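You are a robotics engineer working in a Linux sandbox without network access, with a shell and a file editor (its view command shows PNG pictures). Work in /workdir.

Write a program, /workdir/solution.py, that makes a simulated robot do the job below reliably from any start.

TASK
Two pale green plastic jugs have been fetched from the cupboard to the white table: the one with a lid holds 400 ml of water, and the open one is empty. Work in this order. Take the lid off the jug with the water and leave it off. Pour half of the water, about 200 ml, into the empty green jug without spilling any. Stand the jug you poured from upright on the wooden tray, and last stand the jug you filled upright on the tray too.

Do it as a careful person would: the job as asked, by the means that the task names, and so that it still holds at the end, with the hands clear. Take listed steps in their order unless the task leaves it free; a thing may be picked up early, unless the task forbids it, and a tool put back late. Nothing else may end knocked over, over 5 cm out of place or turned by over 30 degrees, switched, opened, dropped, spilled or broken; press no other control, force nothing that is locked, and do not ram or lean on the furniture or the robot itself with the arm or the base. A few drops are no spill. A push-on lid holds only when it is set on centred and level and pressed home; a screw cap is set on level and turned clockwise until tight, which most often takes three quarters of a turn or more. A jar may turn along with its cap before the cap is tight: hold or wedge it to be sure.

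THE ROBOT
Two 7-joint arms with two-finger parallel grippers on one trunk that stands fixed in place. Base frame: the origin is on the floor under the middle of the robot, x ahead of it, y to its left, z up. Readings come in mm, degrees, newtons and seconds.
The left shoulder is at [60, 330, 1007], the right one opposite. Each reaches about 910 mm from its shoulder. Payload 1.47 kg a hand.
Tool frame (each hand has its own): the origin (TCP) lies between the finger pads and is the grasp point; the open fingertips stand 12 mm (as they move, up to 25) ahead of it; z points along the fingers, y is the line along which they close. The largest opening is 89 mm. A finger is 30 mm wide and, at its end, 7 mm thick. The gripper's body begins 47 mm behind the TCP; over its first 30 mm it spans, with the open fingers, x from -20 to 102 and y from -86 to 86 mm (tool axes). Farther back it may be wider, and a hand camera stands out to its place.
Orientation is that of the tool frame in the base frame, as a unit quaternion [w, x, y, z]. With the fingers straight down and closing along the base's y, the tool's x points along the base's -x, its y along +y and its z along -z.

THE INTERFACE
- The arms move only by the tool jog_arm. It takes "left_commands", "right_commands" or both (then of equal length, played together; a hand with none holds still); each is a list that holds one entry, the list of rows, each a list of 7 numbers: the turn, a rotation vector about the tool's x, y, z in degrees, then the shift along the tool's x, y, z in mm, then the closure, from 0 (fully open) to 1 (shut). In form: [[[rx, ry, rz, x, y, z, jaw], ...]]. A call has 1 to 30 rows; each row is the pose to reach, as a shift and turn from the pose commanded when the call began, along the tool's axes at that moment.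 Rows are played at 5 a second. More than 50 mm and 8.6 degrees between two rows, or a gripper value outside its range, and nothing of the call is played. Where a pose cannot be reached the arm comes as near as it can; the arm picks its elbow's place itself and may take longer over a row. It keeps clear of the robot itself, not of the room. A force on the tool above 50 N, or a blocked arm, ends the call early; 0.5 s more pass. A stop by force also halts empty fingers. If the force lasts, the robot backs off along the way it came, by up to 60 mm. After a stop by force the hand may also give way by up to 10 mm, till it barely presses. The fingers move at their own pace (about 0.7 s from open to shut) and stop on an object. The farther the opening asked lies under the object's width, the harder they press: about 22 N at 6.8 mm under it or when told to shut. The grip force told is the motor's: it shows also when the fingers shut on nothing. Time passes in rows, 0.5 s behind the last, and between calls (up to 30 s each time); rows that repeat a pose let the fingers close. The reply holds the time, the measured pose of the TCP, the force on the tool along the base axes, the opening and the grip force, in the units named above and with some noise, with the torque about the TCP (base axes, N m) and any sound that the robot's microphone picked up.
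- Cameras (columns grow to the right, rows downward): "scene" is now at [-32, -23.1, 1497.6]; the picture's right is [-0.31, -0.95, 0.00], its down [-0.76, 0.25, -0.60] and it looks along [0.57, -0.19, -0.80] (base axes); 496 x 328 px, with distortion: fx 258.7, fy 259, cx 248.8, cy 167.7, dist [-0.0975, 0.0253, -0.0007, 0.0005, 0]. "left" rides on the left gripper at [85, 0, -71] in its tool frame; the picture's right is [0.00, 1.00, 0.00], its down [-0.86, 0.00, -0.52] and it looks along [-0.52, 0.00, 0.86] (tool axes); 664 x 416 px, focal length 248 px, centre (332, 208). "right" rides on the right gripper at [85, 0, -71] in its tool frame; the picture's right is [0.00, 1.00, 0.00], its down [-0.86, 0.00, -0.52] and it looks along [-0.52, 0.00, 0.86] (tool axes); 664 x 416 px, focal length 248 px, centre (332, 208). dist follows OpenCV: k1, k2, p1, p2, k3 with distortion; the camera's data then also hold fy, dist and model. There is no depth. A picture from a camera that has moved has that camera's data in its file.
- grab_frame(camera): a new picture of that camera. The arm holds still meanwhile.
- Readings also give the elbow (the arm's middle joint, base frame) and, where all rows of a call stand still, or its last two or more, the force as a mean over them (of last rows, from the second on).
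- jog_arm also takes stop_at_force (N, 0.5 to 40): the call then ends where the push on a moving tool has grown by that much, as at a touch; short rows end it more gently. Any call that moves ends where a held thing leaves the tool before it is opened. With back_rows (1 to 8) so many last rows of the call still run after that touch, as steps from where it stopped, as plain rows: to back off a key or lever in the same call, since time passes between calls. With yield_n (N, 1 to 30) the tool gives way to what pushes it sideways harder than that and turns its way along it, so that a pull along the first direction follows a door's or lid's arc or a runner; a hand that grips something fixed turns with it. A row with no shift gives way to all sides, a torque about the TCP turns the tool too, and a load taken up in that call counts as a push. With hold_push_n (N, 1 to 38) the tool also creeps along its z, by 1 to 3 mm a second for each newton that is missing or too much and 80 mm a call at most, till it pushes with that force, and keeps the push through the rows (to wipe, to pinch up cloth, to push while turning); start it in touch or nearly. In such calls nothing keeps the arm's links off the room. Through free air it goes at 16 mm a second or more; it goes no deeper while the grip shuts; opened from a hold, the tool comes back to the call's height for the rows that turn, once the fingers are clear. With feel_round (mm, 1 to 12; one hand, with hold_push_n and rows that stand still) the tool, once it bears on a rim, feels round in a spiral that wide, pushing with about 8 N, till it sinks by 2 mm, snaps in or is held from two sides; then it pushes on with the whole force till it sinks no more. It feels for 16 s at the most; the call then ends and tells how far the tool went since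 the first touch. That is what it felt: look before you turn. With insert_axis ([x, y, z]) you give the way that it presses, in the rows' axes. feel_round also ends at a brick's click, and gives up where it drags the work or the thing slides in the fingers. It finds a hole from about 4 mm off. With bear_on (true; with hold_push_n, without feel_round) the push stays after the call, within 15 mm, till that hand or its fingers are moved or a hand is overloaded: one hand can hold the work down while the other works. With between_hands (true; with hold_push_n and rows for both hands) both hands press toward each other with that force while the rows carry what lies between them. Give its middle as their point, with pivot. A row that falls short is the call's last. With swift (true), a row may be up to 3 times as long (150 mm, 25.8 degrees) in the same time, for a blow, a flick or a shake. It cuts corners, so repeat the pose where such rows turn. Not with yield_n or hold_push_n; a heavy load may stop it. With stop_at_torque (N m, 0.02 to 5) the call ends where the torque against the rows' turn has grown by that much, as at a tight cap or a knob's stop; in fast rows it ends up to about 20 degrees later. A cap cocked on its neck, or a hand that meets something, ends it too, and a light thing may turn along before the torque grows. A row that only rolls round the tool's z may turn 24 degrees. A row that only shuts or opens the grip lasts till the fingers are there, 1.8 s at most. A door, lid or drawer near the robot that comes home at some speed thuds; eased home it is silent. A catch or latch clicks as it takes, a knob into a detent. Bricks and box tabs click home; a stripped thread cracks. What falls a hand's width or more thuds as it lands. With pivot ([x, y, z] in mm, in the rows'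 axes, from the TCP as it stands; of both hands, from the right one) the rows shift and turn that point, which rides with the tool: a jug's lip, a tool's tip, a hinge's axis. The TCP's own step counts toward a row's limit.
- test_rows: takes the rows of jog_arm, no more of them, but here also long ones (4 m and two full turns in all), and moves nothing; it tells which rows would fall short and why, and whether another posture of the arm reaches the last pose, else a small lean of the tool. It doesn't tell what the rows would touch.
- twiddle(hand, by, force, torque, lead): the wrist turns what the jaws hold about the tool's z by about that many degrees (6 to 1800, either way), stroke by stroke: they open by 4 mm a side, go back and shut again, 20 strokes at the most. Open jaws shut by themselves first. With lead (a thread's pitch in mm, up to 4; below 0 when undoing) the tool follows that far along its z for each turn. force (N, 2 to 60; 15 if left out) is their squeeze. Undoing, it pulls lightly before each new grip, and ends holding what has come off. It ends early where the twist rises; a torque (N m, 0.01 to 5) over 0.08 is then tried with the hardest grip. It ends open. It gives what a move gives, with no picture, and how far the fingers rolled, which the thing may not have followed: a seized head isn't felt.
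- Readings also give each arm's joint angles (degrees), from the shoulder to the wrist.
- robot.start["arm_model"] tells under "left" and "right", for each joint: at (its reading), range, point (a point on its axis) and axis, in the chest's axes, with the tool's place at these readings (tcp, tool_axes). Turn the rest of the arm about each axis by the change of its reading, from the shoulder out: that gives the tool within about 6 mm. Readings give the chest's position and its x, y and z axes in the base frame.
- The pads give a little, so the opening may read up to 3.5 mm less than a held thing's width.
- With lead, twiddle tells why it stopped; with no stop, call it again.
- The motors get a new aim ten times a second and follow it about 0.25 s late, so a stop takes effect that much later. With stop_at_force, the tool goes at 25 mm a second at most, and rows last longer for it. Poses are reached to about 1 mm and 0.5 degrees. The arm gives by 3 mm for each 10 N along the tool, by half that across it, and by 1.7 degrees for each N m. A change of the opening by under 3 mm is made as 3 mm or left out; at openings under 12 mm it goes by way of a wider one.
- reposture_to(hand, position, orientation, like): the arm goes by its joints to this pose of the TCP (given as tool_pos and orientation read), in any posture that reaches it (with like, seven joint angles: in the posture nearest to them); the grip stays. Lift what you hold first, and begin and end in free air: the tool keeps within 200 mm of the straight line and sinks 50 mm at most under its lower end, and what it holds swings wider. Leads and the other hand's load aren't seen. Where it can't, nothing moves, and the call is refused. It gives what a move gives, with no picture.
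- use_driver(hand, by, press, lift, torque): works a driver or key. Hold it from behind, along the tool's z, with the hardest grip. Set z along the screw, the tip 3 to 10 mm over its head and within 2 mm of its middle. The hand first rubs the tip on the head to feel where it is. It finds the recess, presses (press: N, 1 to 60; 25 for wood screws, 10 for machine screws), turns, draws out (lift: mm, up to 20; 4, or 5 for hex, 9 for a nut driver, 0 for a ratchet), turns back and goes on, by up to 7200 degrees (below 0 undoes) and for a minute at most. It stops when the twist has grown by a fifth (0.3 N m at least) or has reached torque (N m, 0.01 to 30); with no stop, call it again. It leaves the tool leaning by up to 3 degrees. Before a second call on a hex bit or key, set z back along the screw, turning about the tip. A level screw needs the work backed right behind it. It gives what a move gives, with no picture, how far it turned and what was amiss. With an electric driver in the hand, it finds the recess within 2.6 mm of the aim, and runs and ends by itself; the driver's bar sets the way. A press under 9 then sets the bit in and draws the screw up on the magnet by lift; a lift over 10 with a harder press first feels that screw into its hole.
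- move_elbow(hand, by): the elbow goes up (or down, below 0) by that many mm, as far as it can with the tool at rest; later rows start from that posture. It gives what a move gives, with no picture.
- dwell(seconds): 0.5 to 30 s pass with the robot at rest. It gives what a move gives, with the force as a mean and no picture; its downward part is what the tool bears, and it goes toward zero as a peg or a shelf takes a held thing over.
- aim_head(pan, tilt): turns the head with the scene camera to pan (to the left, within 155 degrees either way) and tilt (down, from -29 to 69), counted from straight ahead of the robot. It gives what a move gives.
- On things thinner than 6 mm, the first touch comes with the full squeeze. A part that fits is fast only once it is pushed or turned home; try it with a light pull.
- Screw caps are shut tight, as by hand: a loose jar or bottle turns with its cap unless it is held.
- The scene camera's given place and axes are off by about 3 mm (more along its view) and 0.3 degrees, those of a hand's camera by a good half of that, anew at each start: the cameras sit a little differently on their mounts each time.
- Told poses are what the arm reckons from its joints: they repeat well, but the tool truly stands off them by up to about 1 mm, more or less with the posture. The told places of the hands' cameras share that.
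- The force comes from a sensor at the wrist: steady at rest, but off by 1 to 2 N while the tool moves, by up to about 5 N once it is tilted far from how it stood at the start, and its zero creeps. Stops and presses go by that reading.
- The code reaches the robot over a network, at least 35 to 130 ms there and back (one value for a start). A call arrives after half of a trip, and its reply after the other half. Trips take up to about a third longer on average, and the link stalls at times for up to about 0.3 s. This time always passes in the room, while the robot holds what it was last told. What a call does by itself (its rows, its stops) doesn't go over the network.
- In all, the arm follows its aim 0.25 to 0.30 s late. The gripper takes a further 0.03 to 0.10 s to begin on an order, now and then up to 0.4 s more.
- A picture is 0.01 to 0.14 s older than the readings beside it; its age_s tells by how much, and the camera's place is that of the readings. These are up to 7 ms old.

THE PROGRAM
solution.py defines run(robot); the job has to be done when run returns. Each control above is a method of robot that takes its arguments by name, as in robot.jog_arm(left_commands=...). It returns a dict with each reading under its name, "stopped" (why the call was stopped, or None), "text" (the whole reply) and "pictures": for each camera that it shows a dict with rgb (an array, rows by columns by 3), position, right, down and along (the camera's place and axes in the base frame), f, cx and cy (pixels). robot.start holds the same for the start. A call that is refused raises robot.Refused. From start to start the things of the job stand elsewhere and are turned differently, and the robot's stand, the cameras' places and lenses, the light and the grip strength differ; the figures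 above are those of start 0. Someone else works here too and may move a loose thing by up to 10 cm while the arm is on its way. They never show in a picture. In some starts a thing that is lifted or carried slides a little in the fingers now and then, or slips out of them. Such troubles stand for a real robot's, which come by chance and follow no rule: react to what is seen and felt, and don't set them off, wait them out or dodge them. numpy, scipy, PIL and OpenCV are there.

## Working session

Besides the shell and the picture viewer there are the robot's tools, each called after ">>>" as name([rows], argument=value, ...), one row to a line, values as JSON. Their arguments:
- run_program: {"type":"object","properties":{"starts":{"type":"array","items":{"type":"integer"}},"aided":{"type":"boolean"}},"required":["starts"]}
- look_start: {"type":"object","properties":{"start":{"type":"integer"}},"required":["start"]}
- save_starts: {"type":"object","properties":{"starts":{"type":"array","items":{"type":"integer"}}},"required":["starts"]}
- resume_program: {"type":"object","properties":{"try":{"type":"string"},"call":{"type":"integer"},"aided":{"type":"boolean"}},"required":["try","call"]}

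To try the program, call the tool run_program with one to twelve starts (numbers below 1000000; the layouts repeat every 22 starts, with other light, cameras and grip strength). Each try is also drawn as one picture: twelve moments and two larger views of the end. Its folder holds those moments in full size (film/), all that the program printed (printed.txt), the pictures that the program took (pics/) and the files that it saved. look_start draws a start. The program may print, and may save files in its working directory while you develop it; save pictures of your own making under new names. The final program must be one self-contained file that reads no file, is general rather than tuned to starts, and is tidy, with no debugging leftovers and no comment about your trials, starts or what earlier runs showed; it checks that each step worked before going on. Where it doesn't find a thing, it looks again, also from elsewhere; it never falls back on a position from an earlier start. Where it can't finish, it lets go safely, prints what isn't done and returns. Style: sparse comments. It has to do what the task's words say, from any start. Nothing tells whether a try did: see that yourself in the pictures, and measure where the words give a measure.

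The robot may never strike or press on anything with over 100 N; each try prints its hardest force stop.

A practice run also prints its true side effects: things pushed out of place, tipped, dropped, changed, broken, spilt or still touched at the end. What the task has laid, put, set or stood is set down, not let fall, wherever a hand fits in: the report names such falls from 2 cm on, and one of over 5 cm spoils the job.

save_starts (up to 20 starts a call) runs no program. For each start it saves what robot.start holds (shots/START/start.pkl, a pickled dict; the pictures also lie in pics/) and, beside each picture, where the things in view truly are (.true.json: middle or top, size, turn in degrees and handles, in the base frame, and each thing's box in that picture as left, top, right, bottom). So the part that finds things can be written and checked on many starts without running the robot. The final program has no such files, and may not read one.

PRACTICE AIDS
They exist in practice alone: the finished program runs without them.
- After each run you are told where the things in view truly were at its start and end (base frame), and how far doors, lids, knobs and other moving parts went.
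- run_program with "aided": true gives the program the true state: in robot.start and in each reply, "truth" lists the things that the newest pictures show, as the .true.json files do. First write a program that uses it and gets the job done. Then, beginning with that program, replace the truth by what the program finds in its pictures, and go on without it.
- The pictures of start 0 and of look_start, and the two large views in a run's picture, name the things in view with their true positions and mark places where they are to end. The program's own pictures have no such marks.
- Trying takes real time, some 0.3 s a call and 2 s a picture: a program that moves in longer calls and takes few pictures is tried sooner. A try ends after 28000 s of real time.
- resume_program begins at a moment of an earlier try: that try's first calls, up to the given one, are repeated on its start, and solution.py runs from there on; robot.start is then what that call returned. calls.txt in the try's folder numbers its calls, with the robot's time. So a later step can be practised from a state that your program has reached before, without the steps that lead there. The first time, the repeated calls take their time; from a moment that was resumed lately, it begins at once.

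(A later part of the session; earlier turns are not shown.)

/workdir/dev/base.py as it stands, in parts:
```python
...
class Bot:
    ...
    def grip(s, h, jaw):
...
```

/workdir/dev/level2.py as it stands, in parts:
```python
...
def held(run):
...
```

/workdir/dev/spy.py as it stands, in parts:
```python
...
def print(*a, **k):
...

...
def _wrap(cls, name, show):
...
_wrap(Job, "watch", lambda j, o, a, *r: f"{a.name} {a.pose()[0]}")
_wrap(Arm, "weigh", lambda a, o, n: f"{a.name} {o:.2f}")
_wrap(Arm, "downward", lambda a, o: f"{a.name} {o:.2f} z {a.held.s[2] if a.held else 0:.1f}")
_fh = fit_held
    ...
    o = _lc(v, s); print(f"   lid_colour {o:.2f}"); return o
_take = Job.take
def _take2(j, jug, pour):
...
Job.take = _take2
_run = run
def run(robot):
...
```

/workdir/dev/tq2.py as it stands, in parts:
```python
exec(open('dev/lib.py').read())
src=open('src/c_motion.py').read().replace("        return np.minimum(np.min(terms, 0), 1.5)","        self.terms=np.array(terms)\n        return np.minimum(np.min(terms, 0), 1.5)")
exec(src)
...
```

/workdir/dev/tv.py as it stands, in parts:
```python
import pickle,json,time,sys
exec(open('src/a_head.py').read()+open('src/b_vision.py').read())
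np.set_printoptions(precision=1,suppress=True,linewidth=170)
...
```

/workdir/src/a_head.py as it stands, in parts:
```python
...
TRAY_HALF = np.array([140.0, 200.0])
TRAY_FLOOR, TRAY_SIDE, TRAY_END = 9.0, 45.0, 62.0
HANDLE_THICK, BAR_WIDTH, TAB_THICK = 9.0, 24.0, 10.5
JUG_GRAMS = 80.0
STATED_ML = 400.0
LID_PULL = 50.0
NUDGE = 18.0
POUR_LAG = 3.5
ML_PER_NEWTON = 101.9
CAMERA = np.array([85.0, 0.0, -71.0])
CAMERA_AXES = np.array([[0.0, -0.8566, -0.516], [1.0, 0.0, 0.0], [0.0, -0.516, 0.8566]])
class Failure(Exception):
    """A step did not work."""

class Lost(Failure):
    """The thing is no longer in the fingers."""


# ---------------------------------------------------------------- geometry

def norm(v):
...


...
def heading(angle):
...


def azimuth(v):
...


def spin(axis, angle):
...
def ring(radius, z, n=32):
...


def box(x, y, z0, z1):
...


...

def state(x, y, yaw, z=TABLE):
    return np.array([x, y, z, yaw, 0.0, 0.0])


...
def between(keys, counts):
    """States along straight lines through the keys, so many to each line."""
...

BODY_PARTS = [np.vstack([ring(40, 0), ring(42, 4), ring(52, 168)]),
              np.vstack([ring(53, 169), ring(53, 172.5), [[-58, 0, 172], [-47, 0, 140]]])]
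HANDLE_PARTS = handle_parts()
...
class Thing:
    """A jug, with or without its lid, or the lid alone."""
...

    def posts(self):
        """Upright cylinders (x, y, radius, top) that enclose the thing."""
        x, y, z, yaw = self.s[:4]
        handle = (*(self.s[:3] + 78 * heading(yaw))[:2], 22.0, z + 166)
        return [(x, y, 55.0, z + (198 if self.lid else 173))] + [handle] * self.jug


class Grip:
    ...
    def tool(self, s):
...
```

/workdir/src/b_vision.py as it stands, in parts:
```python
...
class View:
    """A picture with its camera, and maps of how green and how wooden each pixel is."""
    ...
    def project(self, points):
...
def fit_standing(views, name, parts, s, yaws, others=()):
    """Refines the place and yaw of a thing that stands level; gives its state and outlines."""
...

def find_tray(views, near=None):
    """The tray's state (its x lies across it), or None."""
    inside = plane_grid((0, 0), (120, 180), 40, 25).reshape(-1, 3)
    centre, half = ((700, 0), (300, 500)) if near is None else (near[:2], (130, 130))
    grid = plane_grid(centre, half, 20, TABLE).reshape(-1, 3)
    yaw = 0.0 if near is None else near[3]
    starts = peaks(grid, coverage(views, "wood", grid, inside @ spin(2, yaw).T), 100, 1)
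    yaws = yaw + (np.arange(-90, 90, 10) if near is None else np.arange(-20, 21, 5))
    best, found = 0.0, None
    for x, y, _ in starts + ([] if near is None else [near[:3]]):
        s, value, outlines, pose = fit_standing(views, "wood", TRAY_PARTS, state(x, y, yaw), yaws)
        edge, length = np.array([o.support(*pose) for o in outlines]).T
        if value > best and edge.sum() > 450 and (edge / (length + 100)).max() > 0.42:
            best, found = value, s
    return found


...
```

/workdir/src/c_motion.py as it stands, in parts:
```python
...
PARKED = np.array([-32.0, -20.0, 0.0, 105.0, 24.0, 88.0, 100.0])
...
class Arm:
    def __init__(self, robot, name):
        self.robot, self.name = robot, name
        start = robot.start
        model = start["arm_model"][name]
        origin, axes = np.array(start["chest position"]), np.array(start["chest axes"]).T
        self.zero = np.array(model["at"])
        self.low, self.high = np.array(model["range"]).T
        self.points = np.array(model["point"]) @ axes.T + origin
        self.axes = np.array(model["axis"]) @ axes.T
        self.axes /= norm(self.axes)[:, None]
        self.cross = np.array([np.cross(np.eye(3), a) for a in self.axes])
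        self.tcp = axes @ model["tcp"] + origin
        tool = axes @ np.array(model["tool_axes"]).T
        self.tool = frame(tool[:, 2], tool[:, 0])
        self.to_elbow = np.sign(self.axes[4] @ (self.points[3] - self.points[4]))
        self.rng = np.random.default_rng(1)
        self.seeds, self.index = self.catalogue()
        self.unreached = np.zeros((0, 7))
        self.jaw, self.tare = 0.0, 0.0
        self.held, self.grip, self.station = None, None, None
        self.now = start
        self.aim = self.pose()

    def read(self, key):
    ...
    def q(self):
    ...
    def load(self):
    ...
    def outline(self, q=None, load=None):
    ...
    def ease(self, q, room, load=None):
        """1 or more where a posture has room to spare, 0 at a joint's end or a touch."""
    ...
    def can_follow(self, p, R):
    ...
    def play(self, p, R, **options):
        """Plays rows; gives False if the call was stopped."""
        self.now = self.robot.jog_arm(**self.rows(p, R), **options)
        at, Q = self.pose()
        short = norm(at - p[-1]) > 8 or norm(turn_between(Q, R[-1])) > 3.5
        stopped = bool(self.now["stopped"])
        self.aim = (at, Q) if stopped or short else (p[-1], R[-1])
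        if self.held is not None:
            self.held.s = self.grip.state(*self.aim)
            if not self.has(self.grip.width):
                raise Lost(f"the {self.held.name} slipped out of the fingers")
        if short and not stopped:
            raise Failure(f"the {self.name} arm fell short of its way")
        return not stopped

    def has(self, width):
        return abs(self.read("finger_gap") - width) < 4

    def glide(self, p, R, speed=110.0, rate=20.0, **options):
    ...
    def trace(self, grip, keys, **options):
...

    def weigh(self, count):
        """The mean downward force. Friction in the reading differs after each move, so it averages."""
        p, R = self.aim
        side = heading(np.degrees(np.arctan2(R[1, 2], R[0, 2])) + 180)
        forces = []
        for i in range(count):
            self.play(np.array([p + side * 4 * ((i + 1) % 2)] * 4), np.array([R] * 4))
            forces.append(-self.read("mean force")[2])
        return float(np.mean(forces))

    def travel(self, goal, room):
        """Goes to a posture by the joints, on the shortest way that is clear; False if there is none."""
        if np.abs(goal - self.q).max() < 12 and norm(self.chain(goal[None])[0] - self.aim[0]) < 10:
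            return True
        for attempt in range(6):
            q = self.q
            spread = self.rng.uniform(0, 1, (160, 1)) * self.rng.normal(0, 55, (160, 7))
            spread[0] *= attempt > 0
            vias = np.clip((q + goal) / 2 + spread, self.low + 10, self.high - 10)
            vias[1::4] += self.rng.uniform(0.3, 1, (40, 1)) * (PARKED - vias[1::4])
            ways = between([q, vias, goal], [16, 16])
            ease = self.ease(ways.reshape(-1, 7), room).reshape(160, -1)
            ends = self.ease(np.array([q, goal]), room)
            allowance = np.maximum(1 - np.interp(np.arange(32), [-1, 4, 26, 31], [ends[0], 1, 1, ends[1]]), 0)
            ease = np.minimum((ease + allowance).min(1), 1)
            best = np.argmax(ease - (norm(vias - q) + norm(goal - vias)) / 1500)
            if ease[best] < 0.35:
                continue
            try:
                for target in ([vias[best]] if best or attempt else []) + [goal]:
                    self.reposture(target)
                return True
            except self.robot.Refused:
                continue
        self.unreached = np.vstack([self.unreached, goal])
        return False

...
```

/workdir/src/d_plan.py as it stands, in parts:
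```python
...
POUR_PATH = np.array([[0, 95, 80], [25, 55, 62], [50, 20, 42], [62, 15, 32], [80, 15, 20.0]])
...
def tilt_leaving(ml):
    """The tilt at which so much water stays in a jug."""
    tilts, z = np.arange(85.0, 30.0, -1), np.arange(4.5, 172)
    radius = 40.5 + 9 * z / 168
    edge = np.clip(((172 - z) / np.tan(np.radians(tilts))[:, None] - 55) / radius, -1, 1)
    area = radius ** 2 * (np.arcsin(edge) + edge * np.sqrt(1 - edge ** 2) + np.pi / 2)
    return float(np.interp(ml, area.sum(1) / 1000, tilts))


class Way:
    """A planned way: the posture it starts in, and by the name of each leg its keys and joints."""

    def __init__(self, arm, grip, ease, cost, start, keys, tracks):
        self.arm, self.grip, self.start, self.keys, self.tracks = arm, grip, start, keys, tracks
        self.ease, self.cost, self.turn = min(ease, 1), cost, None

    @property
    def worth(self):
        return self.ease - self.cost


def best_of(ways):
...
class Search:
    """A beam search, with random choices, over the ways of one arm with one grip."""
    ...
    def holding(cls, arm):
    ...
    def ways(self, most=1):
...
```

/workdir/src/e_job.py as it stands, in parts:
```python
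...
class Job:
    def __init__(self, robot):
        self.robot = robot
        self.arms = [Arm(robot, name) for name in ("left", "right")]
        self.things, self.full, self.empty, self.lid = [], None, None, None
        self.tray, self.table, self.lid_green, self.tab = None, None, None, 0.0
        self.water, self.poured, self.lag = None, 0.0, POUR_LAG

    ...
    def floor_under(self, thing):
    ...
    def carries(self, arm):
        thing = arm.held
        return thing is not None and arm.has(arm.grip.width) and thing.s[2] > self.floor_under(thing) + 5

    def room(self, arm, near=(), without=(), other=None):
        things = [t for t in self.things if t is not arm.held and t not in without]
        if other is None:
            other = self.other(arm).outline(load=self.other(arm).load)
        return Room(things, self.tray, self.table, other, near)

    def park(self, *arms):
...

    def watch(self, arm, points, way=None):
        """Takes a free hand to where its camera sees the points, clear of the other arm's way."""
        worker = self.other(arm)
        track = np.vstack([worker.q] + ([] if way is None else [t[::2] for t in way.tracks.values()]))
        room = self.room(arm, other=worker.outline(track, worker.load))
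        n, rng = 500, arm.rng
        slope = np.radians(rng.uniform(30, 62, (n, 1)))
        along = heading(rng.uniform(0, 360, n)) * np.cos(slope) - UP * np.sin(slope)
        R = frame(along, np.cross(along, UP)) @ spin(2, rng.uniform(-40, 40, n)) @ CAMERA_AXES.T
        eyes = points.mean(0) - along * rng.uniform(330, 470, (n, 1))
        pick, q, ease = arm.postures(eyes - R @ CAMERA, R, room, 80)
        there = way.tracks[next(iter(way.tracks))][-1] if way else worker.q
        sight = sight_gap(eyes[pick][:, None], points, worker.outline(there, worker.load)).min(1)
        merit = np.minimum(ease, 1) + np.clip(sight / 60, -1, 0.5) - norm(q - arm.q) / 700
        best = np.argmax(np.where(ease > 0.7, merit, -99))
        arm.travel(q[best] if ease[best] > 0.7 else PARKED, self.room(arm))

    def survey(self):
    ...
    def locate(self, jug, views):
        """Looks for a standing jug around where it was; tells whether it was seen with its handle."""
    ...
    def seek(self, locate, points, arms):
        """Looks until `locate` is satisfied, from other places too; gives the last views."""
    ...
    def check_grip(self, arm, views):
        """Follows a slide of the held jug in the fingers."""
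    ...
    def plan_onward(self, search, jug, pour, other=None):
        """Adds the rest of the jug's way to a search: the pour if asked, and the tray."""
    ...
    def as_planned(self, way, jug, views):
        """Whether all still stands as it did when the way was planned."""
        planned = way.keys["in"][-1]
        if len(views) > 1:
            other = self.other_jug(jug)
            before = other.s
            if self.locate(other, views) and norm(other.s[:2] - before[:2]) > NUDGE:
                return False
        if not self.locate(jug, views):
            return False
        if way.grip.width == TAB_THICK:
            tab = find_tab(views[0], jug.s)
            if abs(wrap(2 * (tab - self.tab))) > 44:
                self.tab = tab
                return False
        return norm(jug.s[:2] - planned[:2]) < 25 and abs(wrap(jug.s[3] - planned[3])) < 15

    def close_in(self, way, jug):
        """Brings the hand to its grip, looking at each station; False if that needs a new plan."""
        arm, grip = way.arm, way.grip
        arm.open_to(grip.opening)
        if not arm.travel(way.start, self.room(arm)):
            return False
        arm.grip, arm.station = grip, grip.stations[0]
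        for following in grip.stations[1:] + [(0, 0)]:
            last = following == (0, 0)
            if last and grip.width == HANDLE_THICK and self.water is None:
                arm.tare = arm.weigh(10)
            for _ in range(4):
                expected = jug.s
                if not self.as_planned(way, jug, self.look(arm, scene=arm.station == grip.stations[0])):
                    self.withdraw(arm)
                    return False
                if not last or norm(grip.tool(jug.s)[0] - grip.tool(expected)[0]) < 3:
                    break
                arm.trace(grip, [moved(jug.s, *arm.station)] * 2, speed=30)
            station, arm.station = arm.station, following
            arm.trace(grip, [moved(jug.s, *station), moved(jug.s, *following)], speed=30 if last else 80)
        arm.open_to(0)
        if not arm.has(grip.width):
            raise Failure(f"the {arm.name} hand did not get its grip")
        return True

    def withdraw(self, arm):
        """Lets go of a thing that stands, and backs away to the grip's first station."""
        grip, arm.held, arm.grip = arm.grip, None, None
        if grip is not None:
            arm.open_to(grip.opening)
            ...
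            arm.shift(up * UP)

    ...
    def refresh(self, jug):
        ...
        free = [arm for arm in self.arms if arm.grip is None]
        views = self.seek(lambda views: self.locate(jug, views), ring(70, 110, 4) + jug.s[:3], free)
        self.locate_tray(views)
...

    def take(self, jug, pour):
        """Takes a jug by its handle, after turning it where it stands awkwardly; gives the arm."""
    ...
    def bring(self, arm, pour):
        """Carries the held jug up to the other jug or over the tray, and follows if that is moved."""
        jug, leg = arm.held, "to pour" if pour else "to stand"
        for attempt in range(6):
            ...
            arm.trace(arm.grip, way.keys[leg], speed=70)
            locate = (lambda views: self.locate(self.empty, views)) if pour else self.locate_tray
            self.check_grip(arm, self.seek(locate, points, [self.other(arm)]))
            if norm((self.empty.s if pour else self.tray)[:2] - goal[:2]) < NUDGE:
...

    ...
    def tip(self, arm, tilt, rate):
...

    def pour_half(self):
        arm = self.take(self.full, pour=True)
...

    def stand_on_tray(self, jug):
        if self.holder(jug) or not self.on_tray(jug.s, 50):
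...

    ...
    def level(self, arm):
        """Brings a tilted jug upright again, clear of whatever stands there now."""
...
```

```bash
cd /workdir; python3 - <<'E'
def sub(f,a,b):
    s=open(f).read(); assert s.count(a)==1,(f,a,s.count(a)); open(f,'w').write(s.replace(a,b))
def cut(f,a,b,new):
    s=open(f).read(); i=s.index(a); j=s.index(b,i); open(f,'w').write(s[:i]+new+s[j:])
f='src/a_head.py'
sub(f,'JUG_GRAMS = 80.0\n','')
sub(f,'POUR_LAG = 3.5\nML_PER_NEWTON = 101.9\n','POUR_LAG = 1.9\n')
sub(f,'''BODY_PARTS = [''','''BORE_HEIGHTS = np.arange(4.75, 172, 0.5)
BORE_RADII = 40.5 + 9 * BORE_HEIGHTS / 168
BODY_PARTS = [''')
f='src/b_vision.py'
sub(f,'''def find_tray(views''','''def water_in(view, jug):
    """The ml in a standing jug, by the rim of the water's darker, bluer disc; None if that is not seen."""
    p = fit_standing([view], "plastic", jug.parts, jug.s, jug.s[3:4])[3][0]
    distance = norm(p - view.eye)
    # Blur shrinks a pale outline, which puts the jug a little too far off.
    p = p - 0.005 * distance * heading(azimuth(p - view.eye))
    shade = np.log(cv2.GaussianBlur(view.cam["rgb"].astype(np.float32), (0, 0), 0.7) + 8)
    shade = shade[..., 0] - 0.7 * shade[..., 2]
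    rims = [view.project(np.array([ring(r + side * 1.5 * distance / view.cam["f"], z, 120)
                                   for r, z in zip(BORE_RADII, BORE_HEIGHTS)]) + p).astype(np.float32)
            for side in (-1, 1)]
    (inner, outer), clear = ([cv2.remap(image, uv, None, cv2.INTER_LINEAR) for uv in rims]
                             for image in (shade, view.clear))
    seen = np.minimum(*clear) > 0.9
    edge = (np.clip((outer - inner) / 0.08, -1, 1) * seen).sum(1) / np.maximum(seen.sum(1), 60)
    edge[(BORE_HEIGHTS < 14) | (BORE_HEIGHTS > 100)] = 0
    return np.pi * (BORE_RADII[:edge.argmax()] ** 2).sum() / 2000 if edge.max() > 0.25 else None


def find_tray(views''')
f='src/c_motion.py'
sub(f,'        self.jaw, self.tare = 0.0, 0.0\n','        self.jaw, self.ahead = 0.0, []\n')
cut(f,'    def weigh(self','    def travel(self','')
sub(f,'''            if not self.has(self.grip.width):
                raise Lost(f"the {self.held.name} slipped out of the fingers")''','''            if not self.holds():
                raise Failure(f"the {self.held.name} slipped out of the fingers")''')
sub(f,'''    def has(self, width):
        return abs(self.read("finger_gap") - width) < 4
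''','''    def holds(self):
        return self.held is not None and self.read("finger_gap") > self.grip.width - 4
''')
sub('src/a_head.py','''class Lost(Failure):
    """The thing is no longer in the fingers."""


''','')
f='src/d_plan.py'
cut(f,'    tilts, z = np.arange(85.0','class Way','''    tilts = np.arange(85.0, 30.0, -1)
    edge = np.clip(((172 - BORE_HEIGHTS) / np.tan(np.radians(tilts))[:, None] - 55) / BORE_RADII, -1, 1)
    area = BORE_RADII ** 2 * (np.arcsin(edge) + edge * np.sqrt(1 - edge ** 2) + np.pi / 2)
    return float(np.interp(ml, area.sum(1) / 2000, tilts))


''')
f='src/e_job.py'
sub(f,'self.water, self.poured, self.lag = None, 0.0, POUR_LAG','self.water, self.poured, self.lag = STATED_ML, 0.0, POUR_LAG')
sub(f,'''        thing = arm.held
        return thing is not None and arm.has(arm.grip.width) and thing.s[2] > self.floor_under(thing) + 5
''','''        return arm.holds() and arm.held.s[2] > self.floor_under(arm.held) + 5
''')
sub(f,'''            other = self.other(arm).outline(load=self.other(arm).load)
''','''            partner = self.other(arm)
            other = partner.outline(load=grown(partner.load, 20) if self.carries(partner) else partner.load)
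''')
sub('src/a_head.py','''def state(x, y''','''def grown(spheres, by):
    return spheres + [0, 0, 0, by]


def state(x, y''')
cut(f,'    def watch(self','        n, rng = 500','''    def watch(self, arm, points, there=None):
        """Takes a free hand to where it will see the points past the other arm, clear of that one's way."""
        worker = self.other(arm)
        room = self.room(arm, other=grown(worker.outline(np.array([worker.q, *worker.ahead]), worker.load), 30))
''')
sub(f,'''        there = way.tracks[next(iter(way.tracks))][-1] if way else worker.q
''','')
sub(f,'''        arm.travel(q[best] if ease[best] > 0.7 else PARKED, self.room(arm))
''','''        if ease[best] <= 0.7 or not arm.travel(q[best], self.room(arm)):
            self.park(arm)
''')
sub(f,'''        return norm(jug.s[:2] - planned[:2]) < 25''','''        elif way.grip.width == HANDLE_THICK and way.arm.station == way.grip.stations[1] and not self.poured:
            water = water_in(views[0], jug)
            self.water = water if water and abs(water - STATED_ML) < 70 else self.water
        return norm(jug.s[:2] - planned[:2]) < 25''')
sub(f,'''            if last and grip.width == HANDLE_THICK and self.water is None:
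                arm.tare = arm.weigh(10)
''','')
sub(f,'        if not arm.has(grip.width):\n','        if abs(arm.read("finger_gap") - grip.width) > 4:\n')
sub(f,'grip, arm.held, arm.grip = arm.grip, None, None','grip, arm.held, arm.grip, arm.ahead = arm.grip, None, None, []')
cut(f,'        jug, leg = arm.held, "to pour"','            locate = (lambda','''        jug, helper = arm.held, self.other(arm)
        leg, *later = ("to pour", "pour") if pour else ("to stand", "down", "out")
        for attempt in range(6):
            goal = self.empty.s if pour else self.tray
            way = best_of(self.plan_onward(Search.holding(arm), jug, pour, helper.outline(PARKED)).ways())
            if way is None:
                continue
            if pour:
                points = self.empty.landmarks()
            else:
                points = box(*TRAY_HALF, TRAY_SIDE, TRAY_SIDE)[::2] @ spin(2, goal[3]).T + goal[:3]
            arm.ahead = [q for name in (leg, *later) for q in way.tracks[name]]
            self.watch(helper, points, way.tracks[leg][-1])
            keys = [*way.keys[leg], *way.keys[later[0]]]
            if not arm.can_follow(*arm.grip.tool(between(keys, [6] * len(keys)))):
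                continue
            arm.trace(arm.grip, way.keys[leg], speed=70)
            arm.ahead = arm.ahead[len(way.tracks[leg]) - 1:]
''')
sub(f,'self.seek(locate, points, [self.other(arm)]))','self.seek(locate, points, [helper]))')
sub(f,'ring(70, 110, 4) + jug.s[:3], free)','jug.landmarks(), free)')
sub('src/a_head.py','''    def posts(self):''','''    def landmarks(self):
        return np.vstack([ring(50, 173, 4), ring(42, 20, 4)]) + self.s[:3]

    def posts(self):''')
cut(f,'    def pour_half(self','    def stand_on_tray','''    def gauge(self, arm, expected):
        """The water in the jug being filled; a surprising reading has to be seen from two places."""
        readings, helper = [expected], self.other(arm)

        def agreed(views):
            ml = self.locate(self.empty, views) and water_in(views[self.arms.index(helper)], self.empty)
            like = [earlier for earlier in readings if ml and abs(ml - earlier) < 32]
            if ml:
                readings.append(np.mean([ml] + like))
            return bool(like)

        self.seek(agreed, self.empty.landmarks(), [helper])
        return readings[-1]

    def pour_half(self):
        """Pours in stages; the level after each tells how much more tilt the water needs than in theory."""
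        arm = self.take(self.full, pour=True)
        wanted = (self.water + STATED_ML) / 4
        dry = min(tilt_leaving(self.water) - 6, 54)
        self.bring(arm, pour=True)
        for ml in (0.65 * wanted, wanted, wanted, wanted):
            if self.poured > ml - 14:
                continue
            self.tip(arm, dry, 10)
            before = self.empty.s
            self.check_grip(arm, self.seek(lambda views: self.locate(self.empty, views),
                                           self.empty.landmarks(), [self.other(arm)]))
            if norm(self.empty.s[:2] - before[:2]) > NUDGE:
                raise Failure("the jug to be filled was moved")
            tilt = min(tilt_leaving(self.water - ml) + self.lag, POUR_PATH[-1, 0])
            self.tip(arm, dry, 10)
            self.tip(arm, tilt_leaving(self.water - self.poured), 4)
            self.tip(arm, tilt, 1.2)
            self.robot.dwell(seconds=7)
            self.tip(arm, dry, 6)
            self.poured = self.gauge(arm, ml)
            self.lag = tilt - tilt_leaving(self.water - self.poured)
        self.tip(arm, 0, 10)
        print(f"Poured about {self.poured:.0f} ml of {self.water:.0f} ml.")
        if self.poured < wanted - 30:
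            raise Failure("too little water ran out")

''')
f='dev/spy.py'
sub(f,'''_wrap(Arm, "weigh", lambda a, o, n: f"{a.name} {o:.2f}")\n''','')
cut(f,'_take = Job.take','_run = run','''_wi = water_in
def water_in(v, jug):
    o = _wi(v, jug); print(f"   water_in {jug.name} {o and round(o)} from {norm(v.eye - jug.s[:3]):.0f}"); return o
_ap = Job.as_planned
def _ap2(j, way, jug, views):
    o = _ap(j, way, jug, views)
    if o and jug is j.empty and way.grip.width == HANDLE_THICK and way.arm.station == way.grip.stations[1]:
        print(f"   CAL filled jug holds {_wi(views[0], jug) or 0:.0f}; poured {j.poured:.0f}; water {j.water:.0f}; lag {j.lag:.1f}")
    return o
Job.as_planned = _ap2
''')
E
grep -n "has(\|Lost\|tare\|weigh" src/*.py; dev/build.sh dev/spy.py; python3 - <<'E'
exec(open('/workdir/dev/lib.py').read())
D=pickle.load(open('dev/level.pkl','rb'))
print([round(tilt_leaving(v),1) for v in (400,270,200)])
R={}
t=time.time()
for run,kind,f,p,true,exp in D:
    v=View(load(f)); parts=HANDLE_PARTS+BODY_PARTS
    best=max(((fit_standing([v],'plastic',Thing('j',None,lid=l).parts,state(p[0],p[1],0),np.arange(0,360,15)),l) for l in ([False,True] if kind=='full' else [False])),key=lambda x:x[0][1])
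    ml=water_in(v,Thing('j',best[0][0],lid=best[1])); R.setdefault(kind,[]).append(None if ml is None else round(ml-exp))
for k in R: print(k,R[k])
E
```

```text
src/b_vision.py:81:        self.weight = min(density, 1.5) / self.mm ** 2
src/b_vision.py:105:            self.maps[blur] = edges * self.counts * self.weight * self.mm / sigma
1585 solution.py
[61.6, 67.1, 70.3]
none [None, None, None, None, None, None, None, None, None, None, None, None, None, None]
w [-6, 0, -3, 0, 0, 3, -2, -4, -2, -8, -15, 2, 11, -10, -5, -5, -8]
full [6, 9, 6, 3, 0, 9, 12, 3, 0, 3, 12, 3, 3, 3, -10, 15, -3]
empty [10, 2, 7, 4, 10, 7, 10, 0, 6, 1, 8, 2, -17, 0]
```

>>> run_program(starts=[40], aided=true)

```text
start 40: the program ran to its end; ended at 318 s after 175 calls; force stops 0; side effects: none; picture: runs/029_start40/film.png
truly, at the start (base frame, mm): jug middle [520.0, -341.0, 797.0], turned -30.0 degrees; jug middle [530.0, -94.0, 797.0], turned -9.0 degrees; tray top [770.0, -174.0, 719.0], turned -90.0 degrees; jug lid middle [530.0, -324.0, 882.0], turned -30.0 degrees
truly, at the end (base frame, mm): jug middle [776.0, -87.0, 806.0], turned -89.0 degrees; jug middle [757.0, -296.0, 806.0], turned -59.0 degrees; tray top [770.0, -174.0, 719.0], turned -90.0 degrees
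144|CAL filled jug holds 194; poured 196; water 403; lag 2.4
175|Done.
```

```bash
cd /workdir; grep "water_in\|tip\|CAL\|watch" runs/029_start40/log.txt | cut -c1-90
```

```text
   water_in full jug 403 from 290
[69 134s] watch: right [ 564.4 -290.3 1073.4]
[78 149s] tip: 54.0 poured 0 of 403 lag 1.9 q [-47.2  64.7  97.5 140.1  31.7   5.9 -44.6]
[82 152s] tip: 54.0 poured 0 of 403 lag 1.9 q [-47.1  64.7  97.4 139.9  31.7   6.  -44.6]
[83 154s] tip: 61.5 poured 0 of 403 lag 1.9 q [-47.4  64.7  96.5 136.1  33.5  11.9 -40.1]
[85 162s] tip: 68.9 poured 0 of 403 lag 1.9 q [-47.4  64.7  95.6 132.7  37.5  16.8 -37. ]
[87 173s] tip: 54.0 poured 0 of 403 lag 1.9 q [-46.9  64.1  97.6 139.6  33.4   6.1 -45.6]
   water_in empty jug None from 529
[91 176s] watch: right [ 529.9 -350.8  999.8]
   water_in empty jug 118 from 508
[95 178s] tip: 54.0 poured 124 of 403 lag 2.2 q [-47.   64.2  97.6 139.6  33.4   6.1 -45.6
[99 180s] tip: 54.0 poured 124 of 403 lag 2.2 q [-47.3  64.1  97.8 139.9  33.4   6.2 -45.5
[100 184s] tip: 66.8 poured 124 of 403 lag 2.2 q [-47.6  64.5  95.9 133.7  36.4  15.6 -37.
[101 189s] tip: 72.4 poured 124 of 403 lag 2.2 q [-47.6  64.8  95.  131.3  37.5  19.2 -34.
[103 201s] tip: 54.0 poured 124 of 403 lag 2.2 q [-47.4  64.4  97.7 140.   32.6   6.1 -45.
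   water_in empty jug 191 from 508
[107 208s] tip: 0.0 poured 196 of 403 lag 2.4 q [-20.8  61.3  82.5 156.9  12.4 -48.7 -70.8
[109 212s] watch: right [ 763.9 -353.5  909.8]
   CAL filled jug holds 194; poured 196; water 403; lag 2.4
[151 279s] watch: left [771.7   2.2 974.1]
```

>>> run_program(starts=[44,45,46,47,49,51,52,57,65,43,48,50], aided=true)

```text
start 44: the program ran to its end; ended at 312 s after 171 calls; force stops 0; side effects: none; picture: runs/030_start44/film.png
truly, at the start (base frame, mm): jug middle [570.0, -325.0, 797.0], turned -30.0 degrees; jug middle [584.0, -99.0, 797.0], turned 176.0 degrees; tray top [820.0, -158.0, 719.0], turned -90.0 degrees; jug lid middle [580.0, -308.0, 882.0], turned -30.0 degrees
truly, at the end (base frame, mm): jug middle [799.0, -56.0, 806.0], turned -82.0 degrees; jug middle [796.0, -250.0, 806.0], turned 178.0 degrees; tray top [820.0, -158.0, 719.0], turned -90.0 degrees
135|CAL filled jug holds 202; poured 202; water 409; lag 1.8
171|Done.

start 45: the program ran to its end; ended at 374 s after 201 calls; force stops 0; side effects: none; picture: runs/030_start45/film.png
truly, at the start (base frame, mm): jug middle [494.0, -165.0, 797.0], turned -161.0 degrees; jug middle [465.0, 18.0, 797.0], turned -110.0 degrees; tray top [770.0, -18.0, 719.0], turned -90.0 degrees; jug lid middle [500.0, -183.0, 882.0], turned -161.0 degrees
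truly, at the end (base frame, mm): jug middle [745.0, -118.0, 806.0], turned -120.0 degrees; jug middle [744.0, 76.0, 806.0], turned -68.0 degrees; tray top [770.0, -18.0, 719.0], turned -90.0 degrees
29|[29 61s] close_in: False l+1 e0.98 c0.78 ['in'] yaw -130 gap 23.7 0.1 F [-1.  -0.8 -1.2]
167|CAL filled jug holds 188; poured 198; water 400; lag 1.6
201|Done.

start 46: the program ran to its end; ended at 289 s after 154 calls; force stops 0; side effects: none; picture: runs/030_start46/film.png
truly, at the start (base frame, mm): jug middle [468.0, -125.0, 797.0], turned -19.0 degrees; jug middle [563.0, 72.0, 797.0], turned 16.0 degrees; tray top [820.0, 23.0, 719.0], turned -90.0 degrees; jug lid middle [474.0, -107.0, 882.0], turned -19.0 degrees
truly, at the end (base frame, mm): jug middle [825.0, -66.0, 806.0], turned -115.0 degrees; jug middle [794.0, 118.0, 806.0], turned -57.0 degrees; tray top [820.0, 23.0, 719.0], turned -90.0 degrees
123|CAL filled jug holds 200; poured 204; water 412; lag 1.9
138|[138 260s] check_grip: SLID [ 93.  -10.6 125.5] fit [0.  0.5 9. ] [0. 0. 0.] sup 0.83 [ 812.7  123.9  790.  -149.1    0.     0. ] err [ 1.  -1.1  2.5] yaw -0 tilt 1
154|Done.

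start 47: the program ran to its end; ended at 354 s after 192 calls; force stops 0; side effects: none; picture: runs/030_start47/film.png
truly, at the start (base frame, mm): jug middle [475.0, -247.0, 797.0], turned -143.0 degrees; jug middle [544.0, 23.0, 797.0], turned 78.0 degrees; tray top [820.0, -104.0, 719.0], turned -90.0 degrees; jug lid middle [487.0, -262.0, 882.0], turned -143.0 degrees
truly, at the end (base frame, mm): jug middle [801.0, -1.0, 806.0], turned -82.0 degrees; jug middle [833.0, -206.0, 806.0], turned 41.0 degrees; tray top [820.0, -104.0, 719.0], turned -90.0 degrees
94|[94 183s] check_grip: SLID [ 93.   -7.1 125. ] fit [0.  3.5 0. ] [0. 3. 0.] sup 0.81 [ 477.4  -30.7  748.4 -127.8   54.     0. ] err [-4.1  1.6  1.5] yaw -1 tilt 54
105|REFUSED reposture_to it found no way there; nothing moved
117|[117 235s] check_grip: SLID [ 93.   -6.1 128. ] fit [0. 1. 3.] [0.  2.5 0. ] sup 0.91 [ 853.6  -11.4  795.7 -160.5   -0.     0. ] err [-2.7  1.   5.2] yaw -0 tilt 1
126|[126 245s] check_grip: SLID [ 93.   -6.1 128. ] fit [0. 0. 0.] [0. 0. 0.] sup 0.88 [ 817.5   11.   799.  -169.1    0.     0. ] err [-3.6  4.3  4.5] yaw -0 tilt 3
152|CAL filled jug holds 177; poured 194; water 403; lag 1.9
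192|Done.

start 49: the program ran to its end; ended at 318 s after 166 calls; force stops 0; side effects: none; picture: runs/030_start49/film.png
truly, at the start (base frame, mm): jug middle [502.0, -187.0, 797.0], turned -142.0 degrees; jug middle [509.0, 11.0, 797.0], turned 114.0 degrees; tray top [827.0, -30.0, 719.0], turned -90.0 degrees; jug lid middle [514.0, -202.0, 882.0], turned -142.0 degrees
truly, at the end (base frame, mm): jug middle [797.0, 65.0, 806.0], turned -58.0 degrees; jug middle [847.0, -120.0, 806.0], turned 40.0 degrees; tray top [827.0, -30.0, 719.0], turned -90.0 degrees
138|CAL filled jug holds 202; poured 207; water 400; lag 1.3
166|Done.

start 51: the program ran to its end; ended at 322 s after 167 calls; force stops 0; side effects: none; picture: runs/030_start51/film.png
truly, at the start (base frame, mm): jug middle [510.0, -275.0, 797.0], turned 6.0 degrees; jug middle [513.0, -2.0, 797.0], turned -144.0 degrees; tray top [770.0, -117.0, 719.0], turned -90.0 degrees; jug lid middle [508.0, -256.0, 882.0], turned 6.0 degrees
truly, at the end (base frame, mm): jug middle [770.0, 3.0, 806.0], turned -90.0 degrees; jug middle [762.0, -191.0, 806.0], turned -166.0 degrees; tray top [770.0, -117.0, 719.0], turned -90.0 degrees
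137|CAL filled jug holds 0; poured 204; water 409; lag 1.9
167|Done.

start 52: the program ran to its end; ended at 364 s after 188 calls; force stops 0; side effects: none; picture: runs/030_start52/film.png
truly, at the start (base frame, mm): jug middle [445.0, -233.0, 797.0], turned 171.0 degrees; jug middle [468.0, 28.0, 797.0], turned 120.0 degrees; tray top [770.0, -55.0, 719.0], turned -90.0 degrees; jug lid middle [442.0, -252.0, 882.0], turned 171.0 degrees
truly, at the end (base frame, mm): jug middle [747.0, -145.0, 806.0], turned -109.0 degrees; jug middle [782.0, 58.0, 806.0], turned 133.0 degrees; tray top [770.0, -55.0, 719.0], turned -90.0 degrees
159|CAL filled jug holds 191; poured 203; water 400; lag 1.4
188|Done.

start 57: the program ran to its end; ended at 360 s after 192 calls; force stops 0; side effects: none; picture: runs/030_start57/film.png
truly, at the start (base frame, mm): jug middle [520.0, -343.0, 797.0], turned -30.0 degrees; jug middle [515.0, -94.0, 797.0], turned 47.0 degrees; tray top [770.0, -176.0, 719.0], turned -90.0 degrees; jug lid middle [530.0, -326.0, 882.0], turned -30.0 degrees
truly, at the end (base frame, mm): jug middle [756.0, -270.0, 806.0], turned -142.0 degrees; jug middle [766.0, -85.0, 806.0], turned -56.0 degrees; tray top [770.0, -176.0, 719.0], turned -90.0 degrees
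26|[26 50s] close_in: False l+1 e0.93 c0.88 ['in'] yaw -143 gap 23.7 0.1 F [ 0.3  0.1 -0.3]
163|CAL filled jug holds 194; poured 198; water 397; lag 2.1
192|Done.

start 65: the program ran to its end; ended at 333 s after 175 calls; force stops 0; side effects: none; picture: runs/030_start65/film.png
truly, at the start (base frame, mm): jug middle [426.0, -287.0, 797.0], turned -36.0 degrees; jug middle [423.0, 69.0, 797.0], turned -75.0 degrees; tray top [678.0, -30.0, 719.0], turned -90.0 degrees; jug lid middle [437.0, -271.0, 882.0], turned -36.0 degrees
truly, at the end (base frame, mm): jug middle [698.0, 72.0, 806.0], turned 116.0 degrees; jug middle [660.0, -133.0, 806.0], turned -109.0 degrees; tray top [678.0, -30.0, 719.0], turned -90.0 degrees
146|CAL filled jug holds 191; poured 198; water 409; lag 2.0
175|Done.

start 43: the program ran to its end; ended at 309 s after 164 calls; force stops 0; side effects: none; picture: runs/030_start43/film.png
truly, at the start (base frame, mm): jug middle [426.0, -287.0, 797.0], turned -36.0 degrees; jug middle [423.0, 69.0, 797.0], turned -75.0 degrees; tray top [678.0, -30.0, 719.0], turned -90.0 degrees; jug lid middle [437.0, -271.0, 882.0], turned -36.0 degrees
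truly, at the end (base frame, mm): jug middle [681.0, 86.0, 806.0], turned 136.0 degrees; jug middle [656.0, -117.0, 806.0], turned -113.0 degrees; tray top [678.0, -30.0, 719.0], turned -90.0 degrees
135|CAL filled jug holds 200; poured 202; water 406; lag 2.0
164|Done.

start 48: the program ran to its end; ended at 357 s after 187 calls; force stops 0; side effects: none; picture: runs/030_start48/film.png
truly, at the start (base frame, mm): jug middle [410.0, -217.0, 797.0], turned 85.0 degrees; jug middle [420.0, 30.0, 797.0], turned 74.0 degrees; tray top [676.0, -30.0, 719.0], turned -90.0 degrees; jug lid middle [391.0, -215.0, 882.0], turned 85.0 degrees
truly, at the end (base frame, mm): jug middle [679.0, -121.0, 806.0], turned -139.0 degrees; jug middle [695.0, 93.0, 806.0], turned 113.0 degrees; tray top [676.0, -30.0, 719.0], turned -90.0 degrees
32|[32 75s] close_in: False l+1 e1.00 c0.86 ['in'] yaw -137 gap 24.4 0.1 F [0.1 0.8 0.3]
90|[90 180s] check_grip: SLID [ 93.   19.1 124. ] fit [0.  8.  7.5] [ 0.  -3.5  0. ] sup 0.93 [ 305.9  -88.8  783.6 -127.1    0.     0. ] err [-1.9  1.7 -4.9] yaw 1 tilt 0
94|[94 188s] check_grip: SLID [ 93.   19.1 124. ] fit [ 0.  0. -2.] [0.  2.5 0. ] sup 0.71 [ 354.6  -23.6  748.7 -127.1   54.     0. ] err [-8.4 -0.8 -2.3] yaw -2 tilt 54
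111|[111 217s] check_grip: SLID [ 93.   19.1 124. ] fit [ 0.  -0.5 -1. ] [0. 0. 0.] sup 0.69 [ 355.6  -22.1  748.7 -127.1   54.     0. ] err [-9.4 -0.3 -3.3] yaw -3 tilt 54
155|CAL filled jug holds 197; poured 203; water 403; lag 1.5
187|Done.

start 50: the program ran to its end; ended at 328 s after 172 calls; force stops 0; side effects: none; picture: runs/030_start50/film.png
truly, at the start (base frame, mm): jug middle [409.0, -123.0, 797.0], turned 14.0 degrees; jug middle [579.0, -1.0, 797.0], turned 5.0 degrees; tray top [817.0, -30.0, 719.0], turned -90.0 degrees; jug lid middle [404.0, -104.0, 882.0], turned 14.0 degrees
truly, at the end (base frame, mm): jug middle [820.0, 58.0, 806.0], turned -64.0 degrees; jug middle [793.0, -130.0, 806.0], turned -44.0 degrees; tray top [817.0, -30.0, 719.0], turned -90.0 degrees
144|CAL filled jug holds 194; poured 200; water 403; lag 1.6
172|Done.
```

```bash
cd /workdir; ls; ls runs | tail -20; wc -l src/*.py; cat dev/build.sh
```

```text
__pycache__
dev
pics
runs
shots
solution.py
src
start0
027_start37
027_start38
027_start39
027_start40
027_start41
027_start42
028_start40
029_start40
030_start43
030_start44
030_start45
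030_start46
030_start47
030_start48
030_start49
030_start50
030_start51
030_start52
030_start57
030_start65
  192 src/a_head.py
  328 src/b_vision.py
  282 src/c_motion.py
  146 src/d_plan.py
  548 src/e_job.py
 1496 total
#!/bin/bash
cd /workdir; cat src/*.py "$@" > solution.py; python3 -m py_compile solution.py && wc -l solution.py
```

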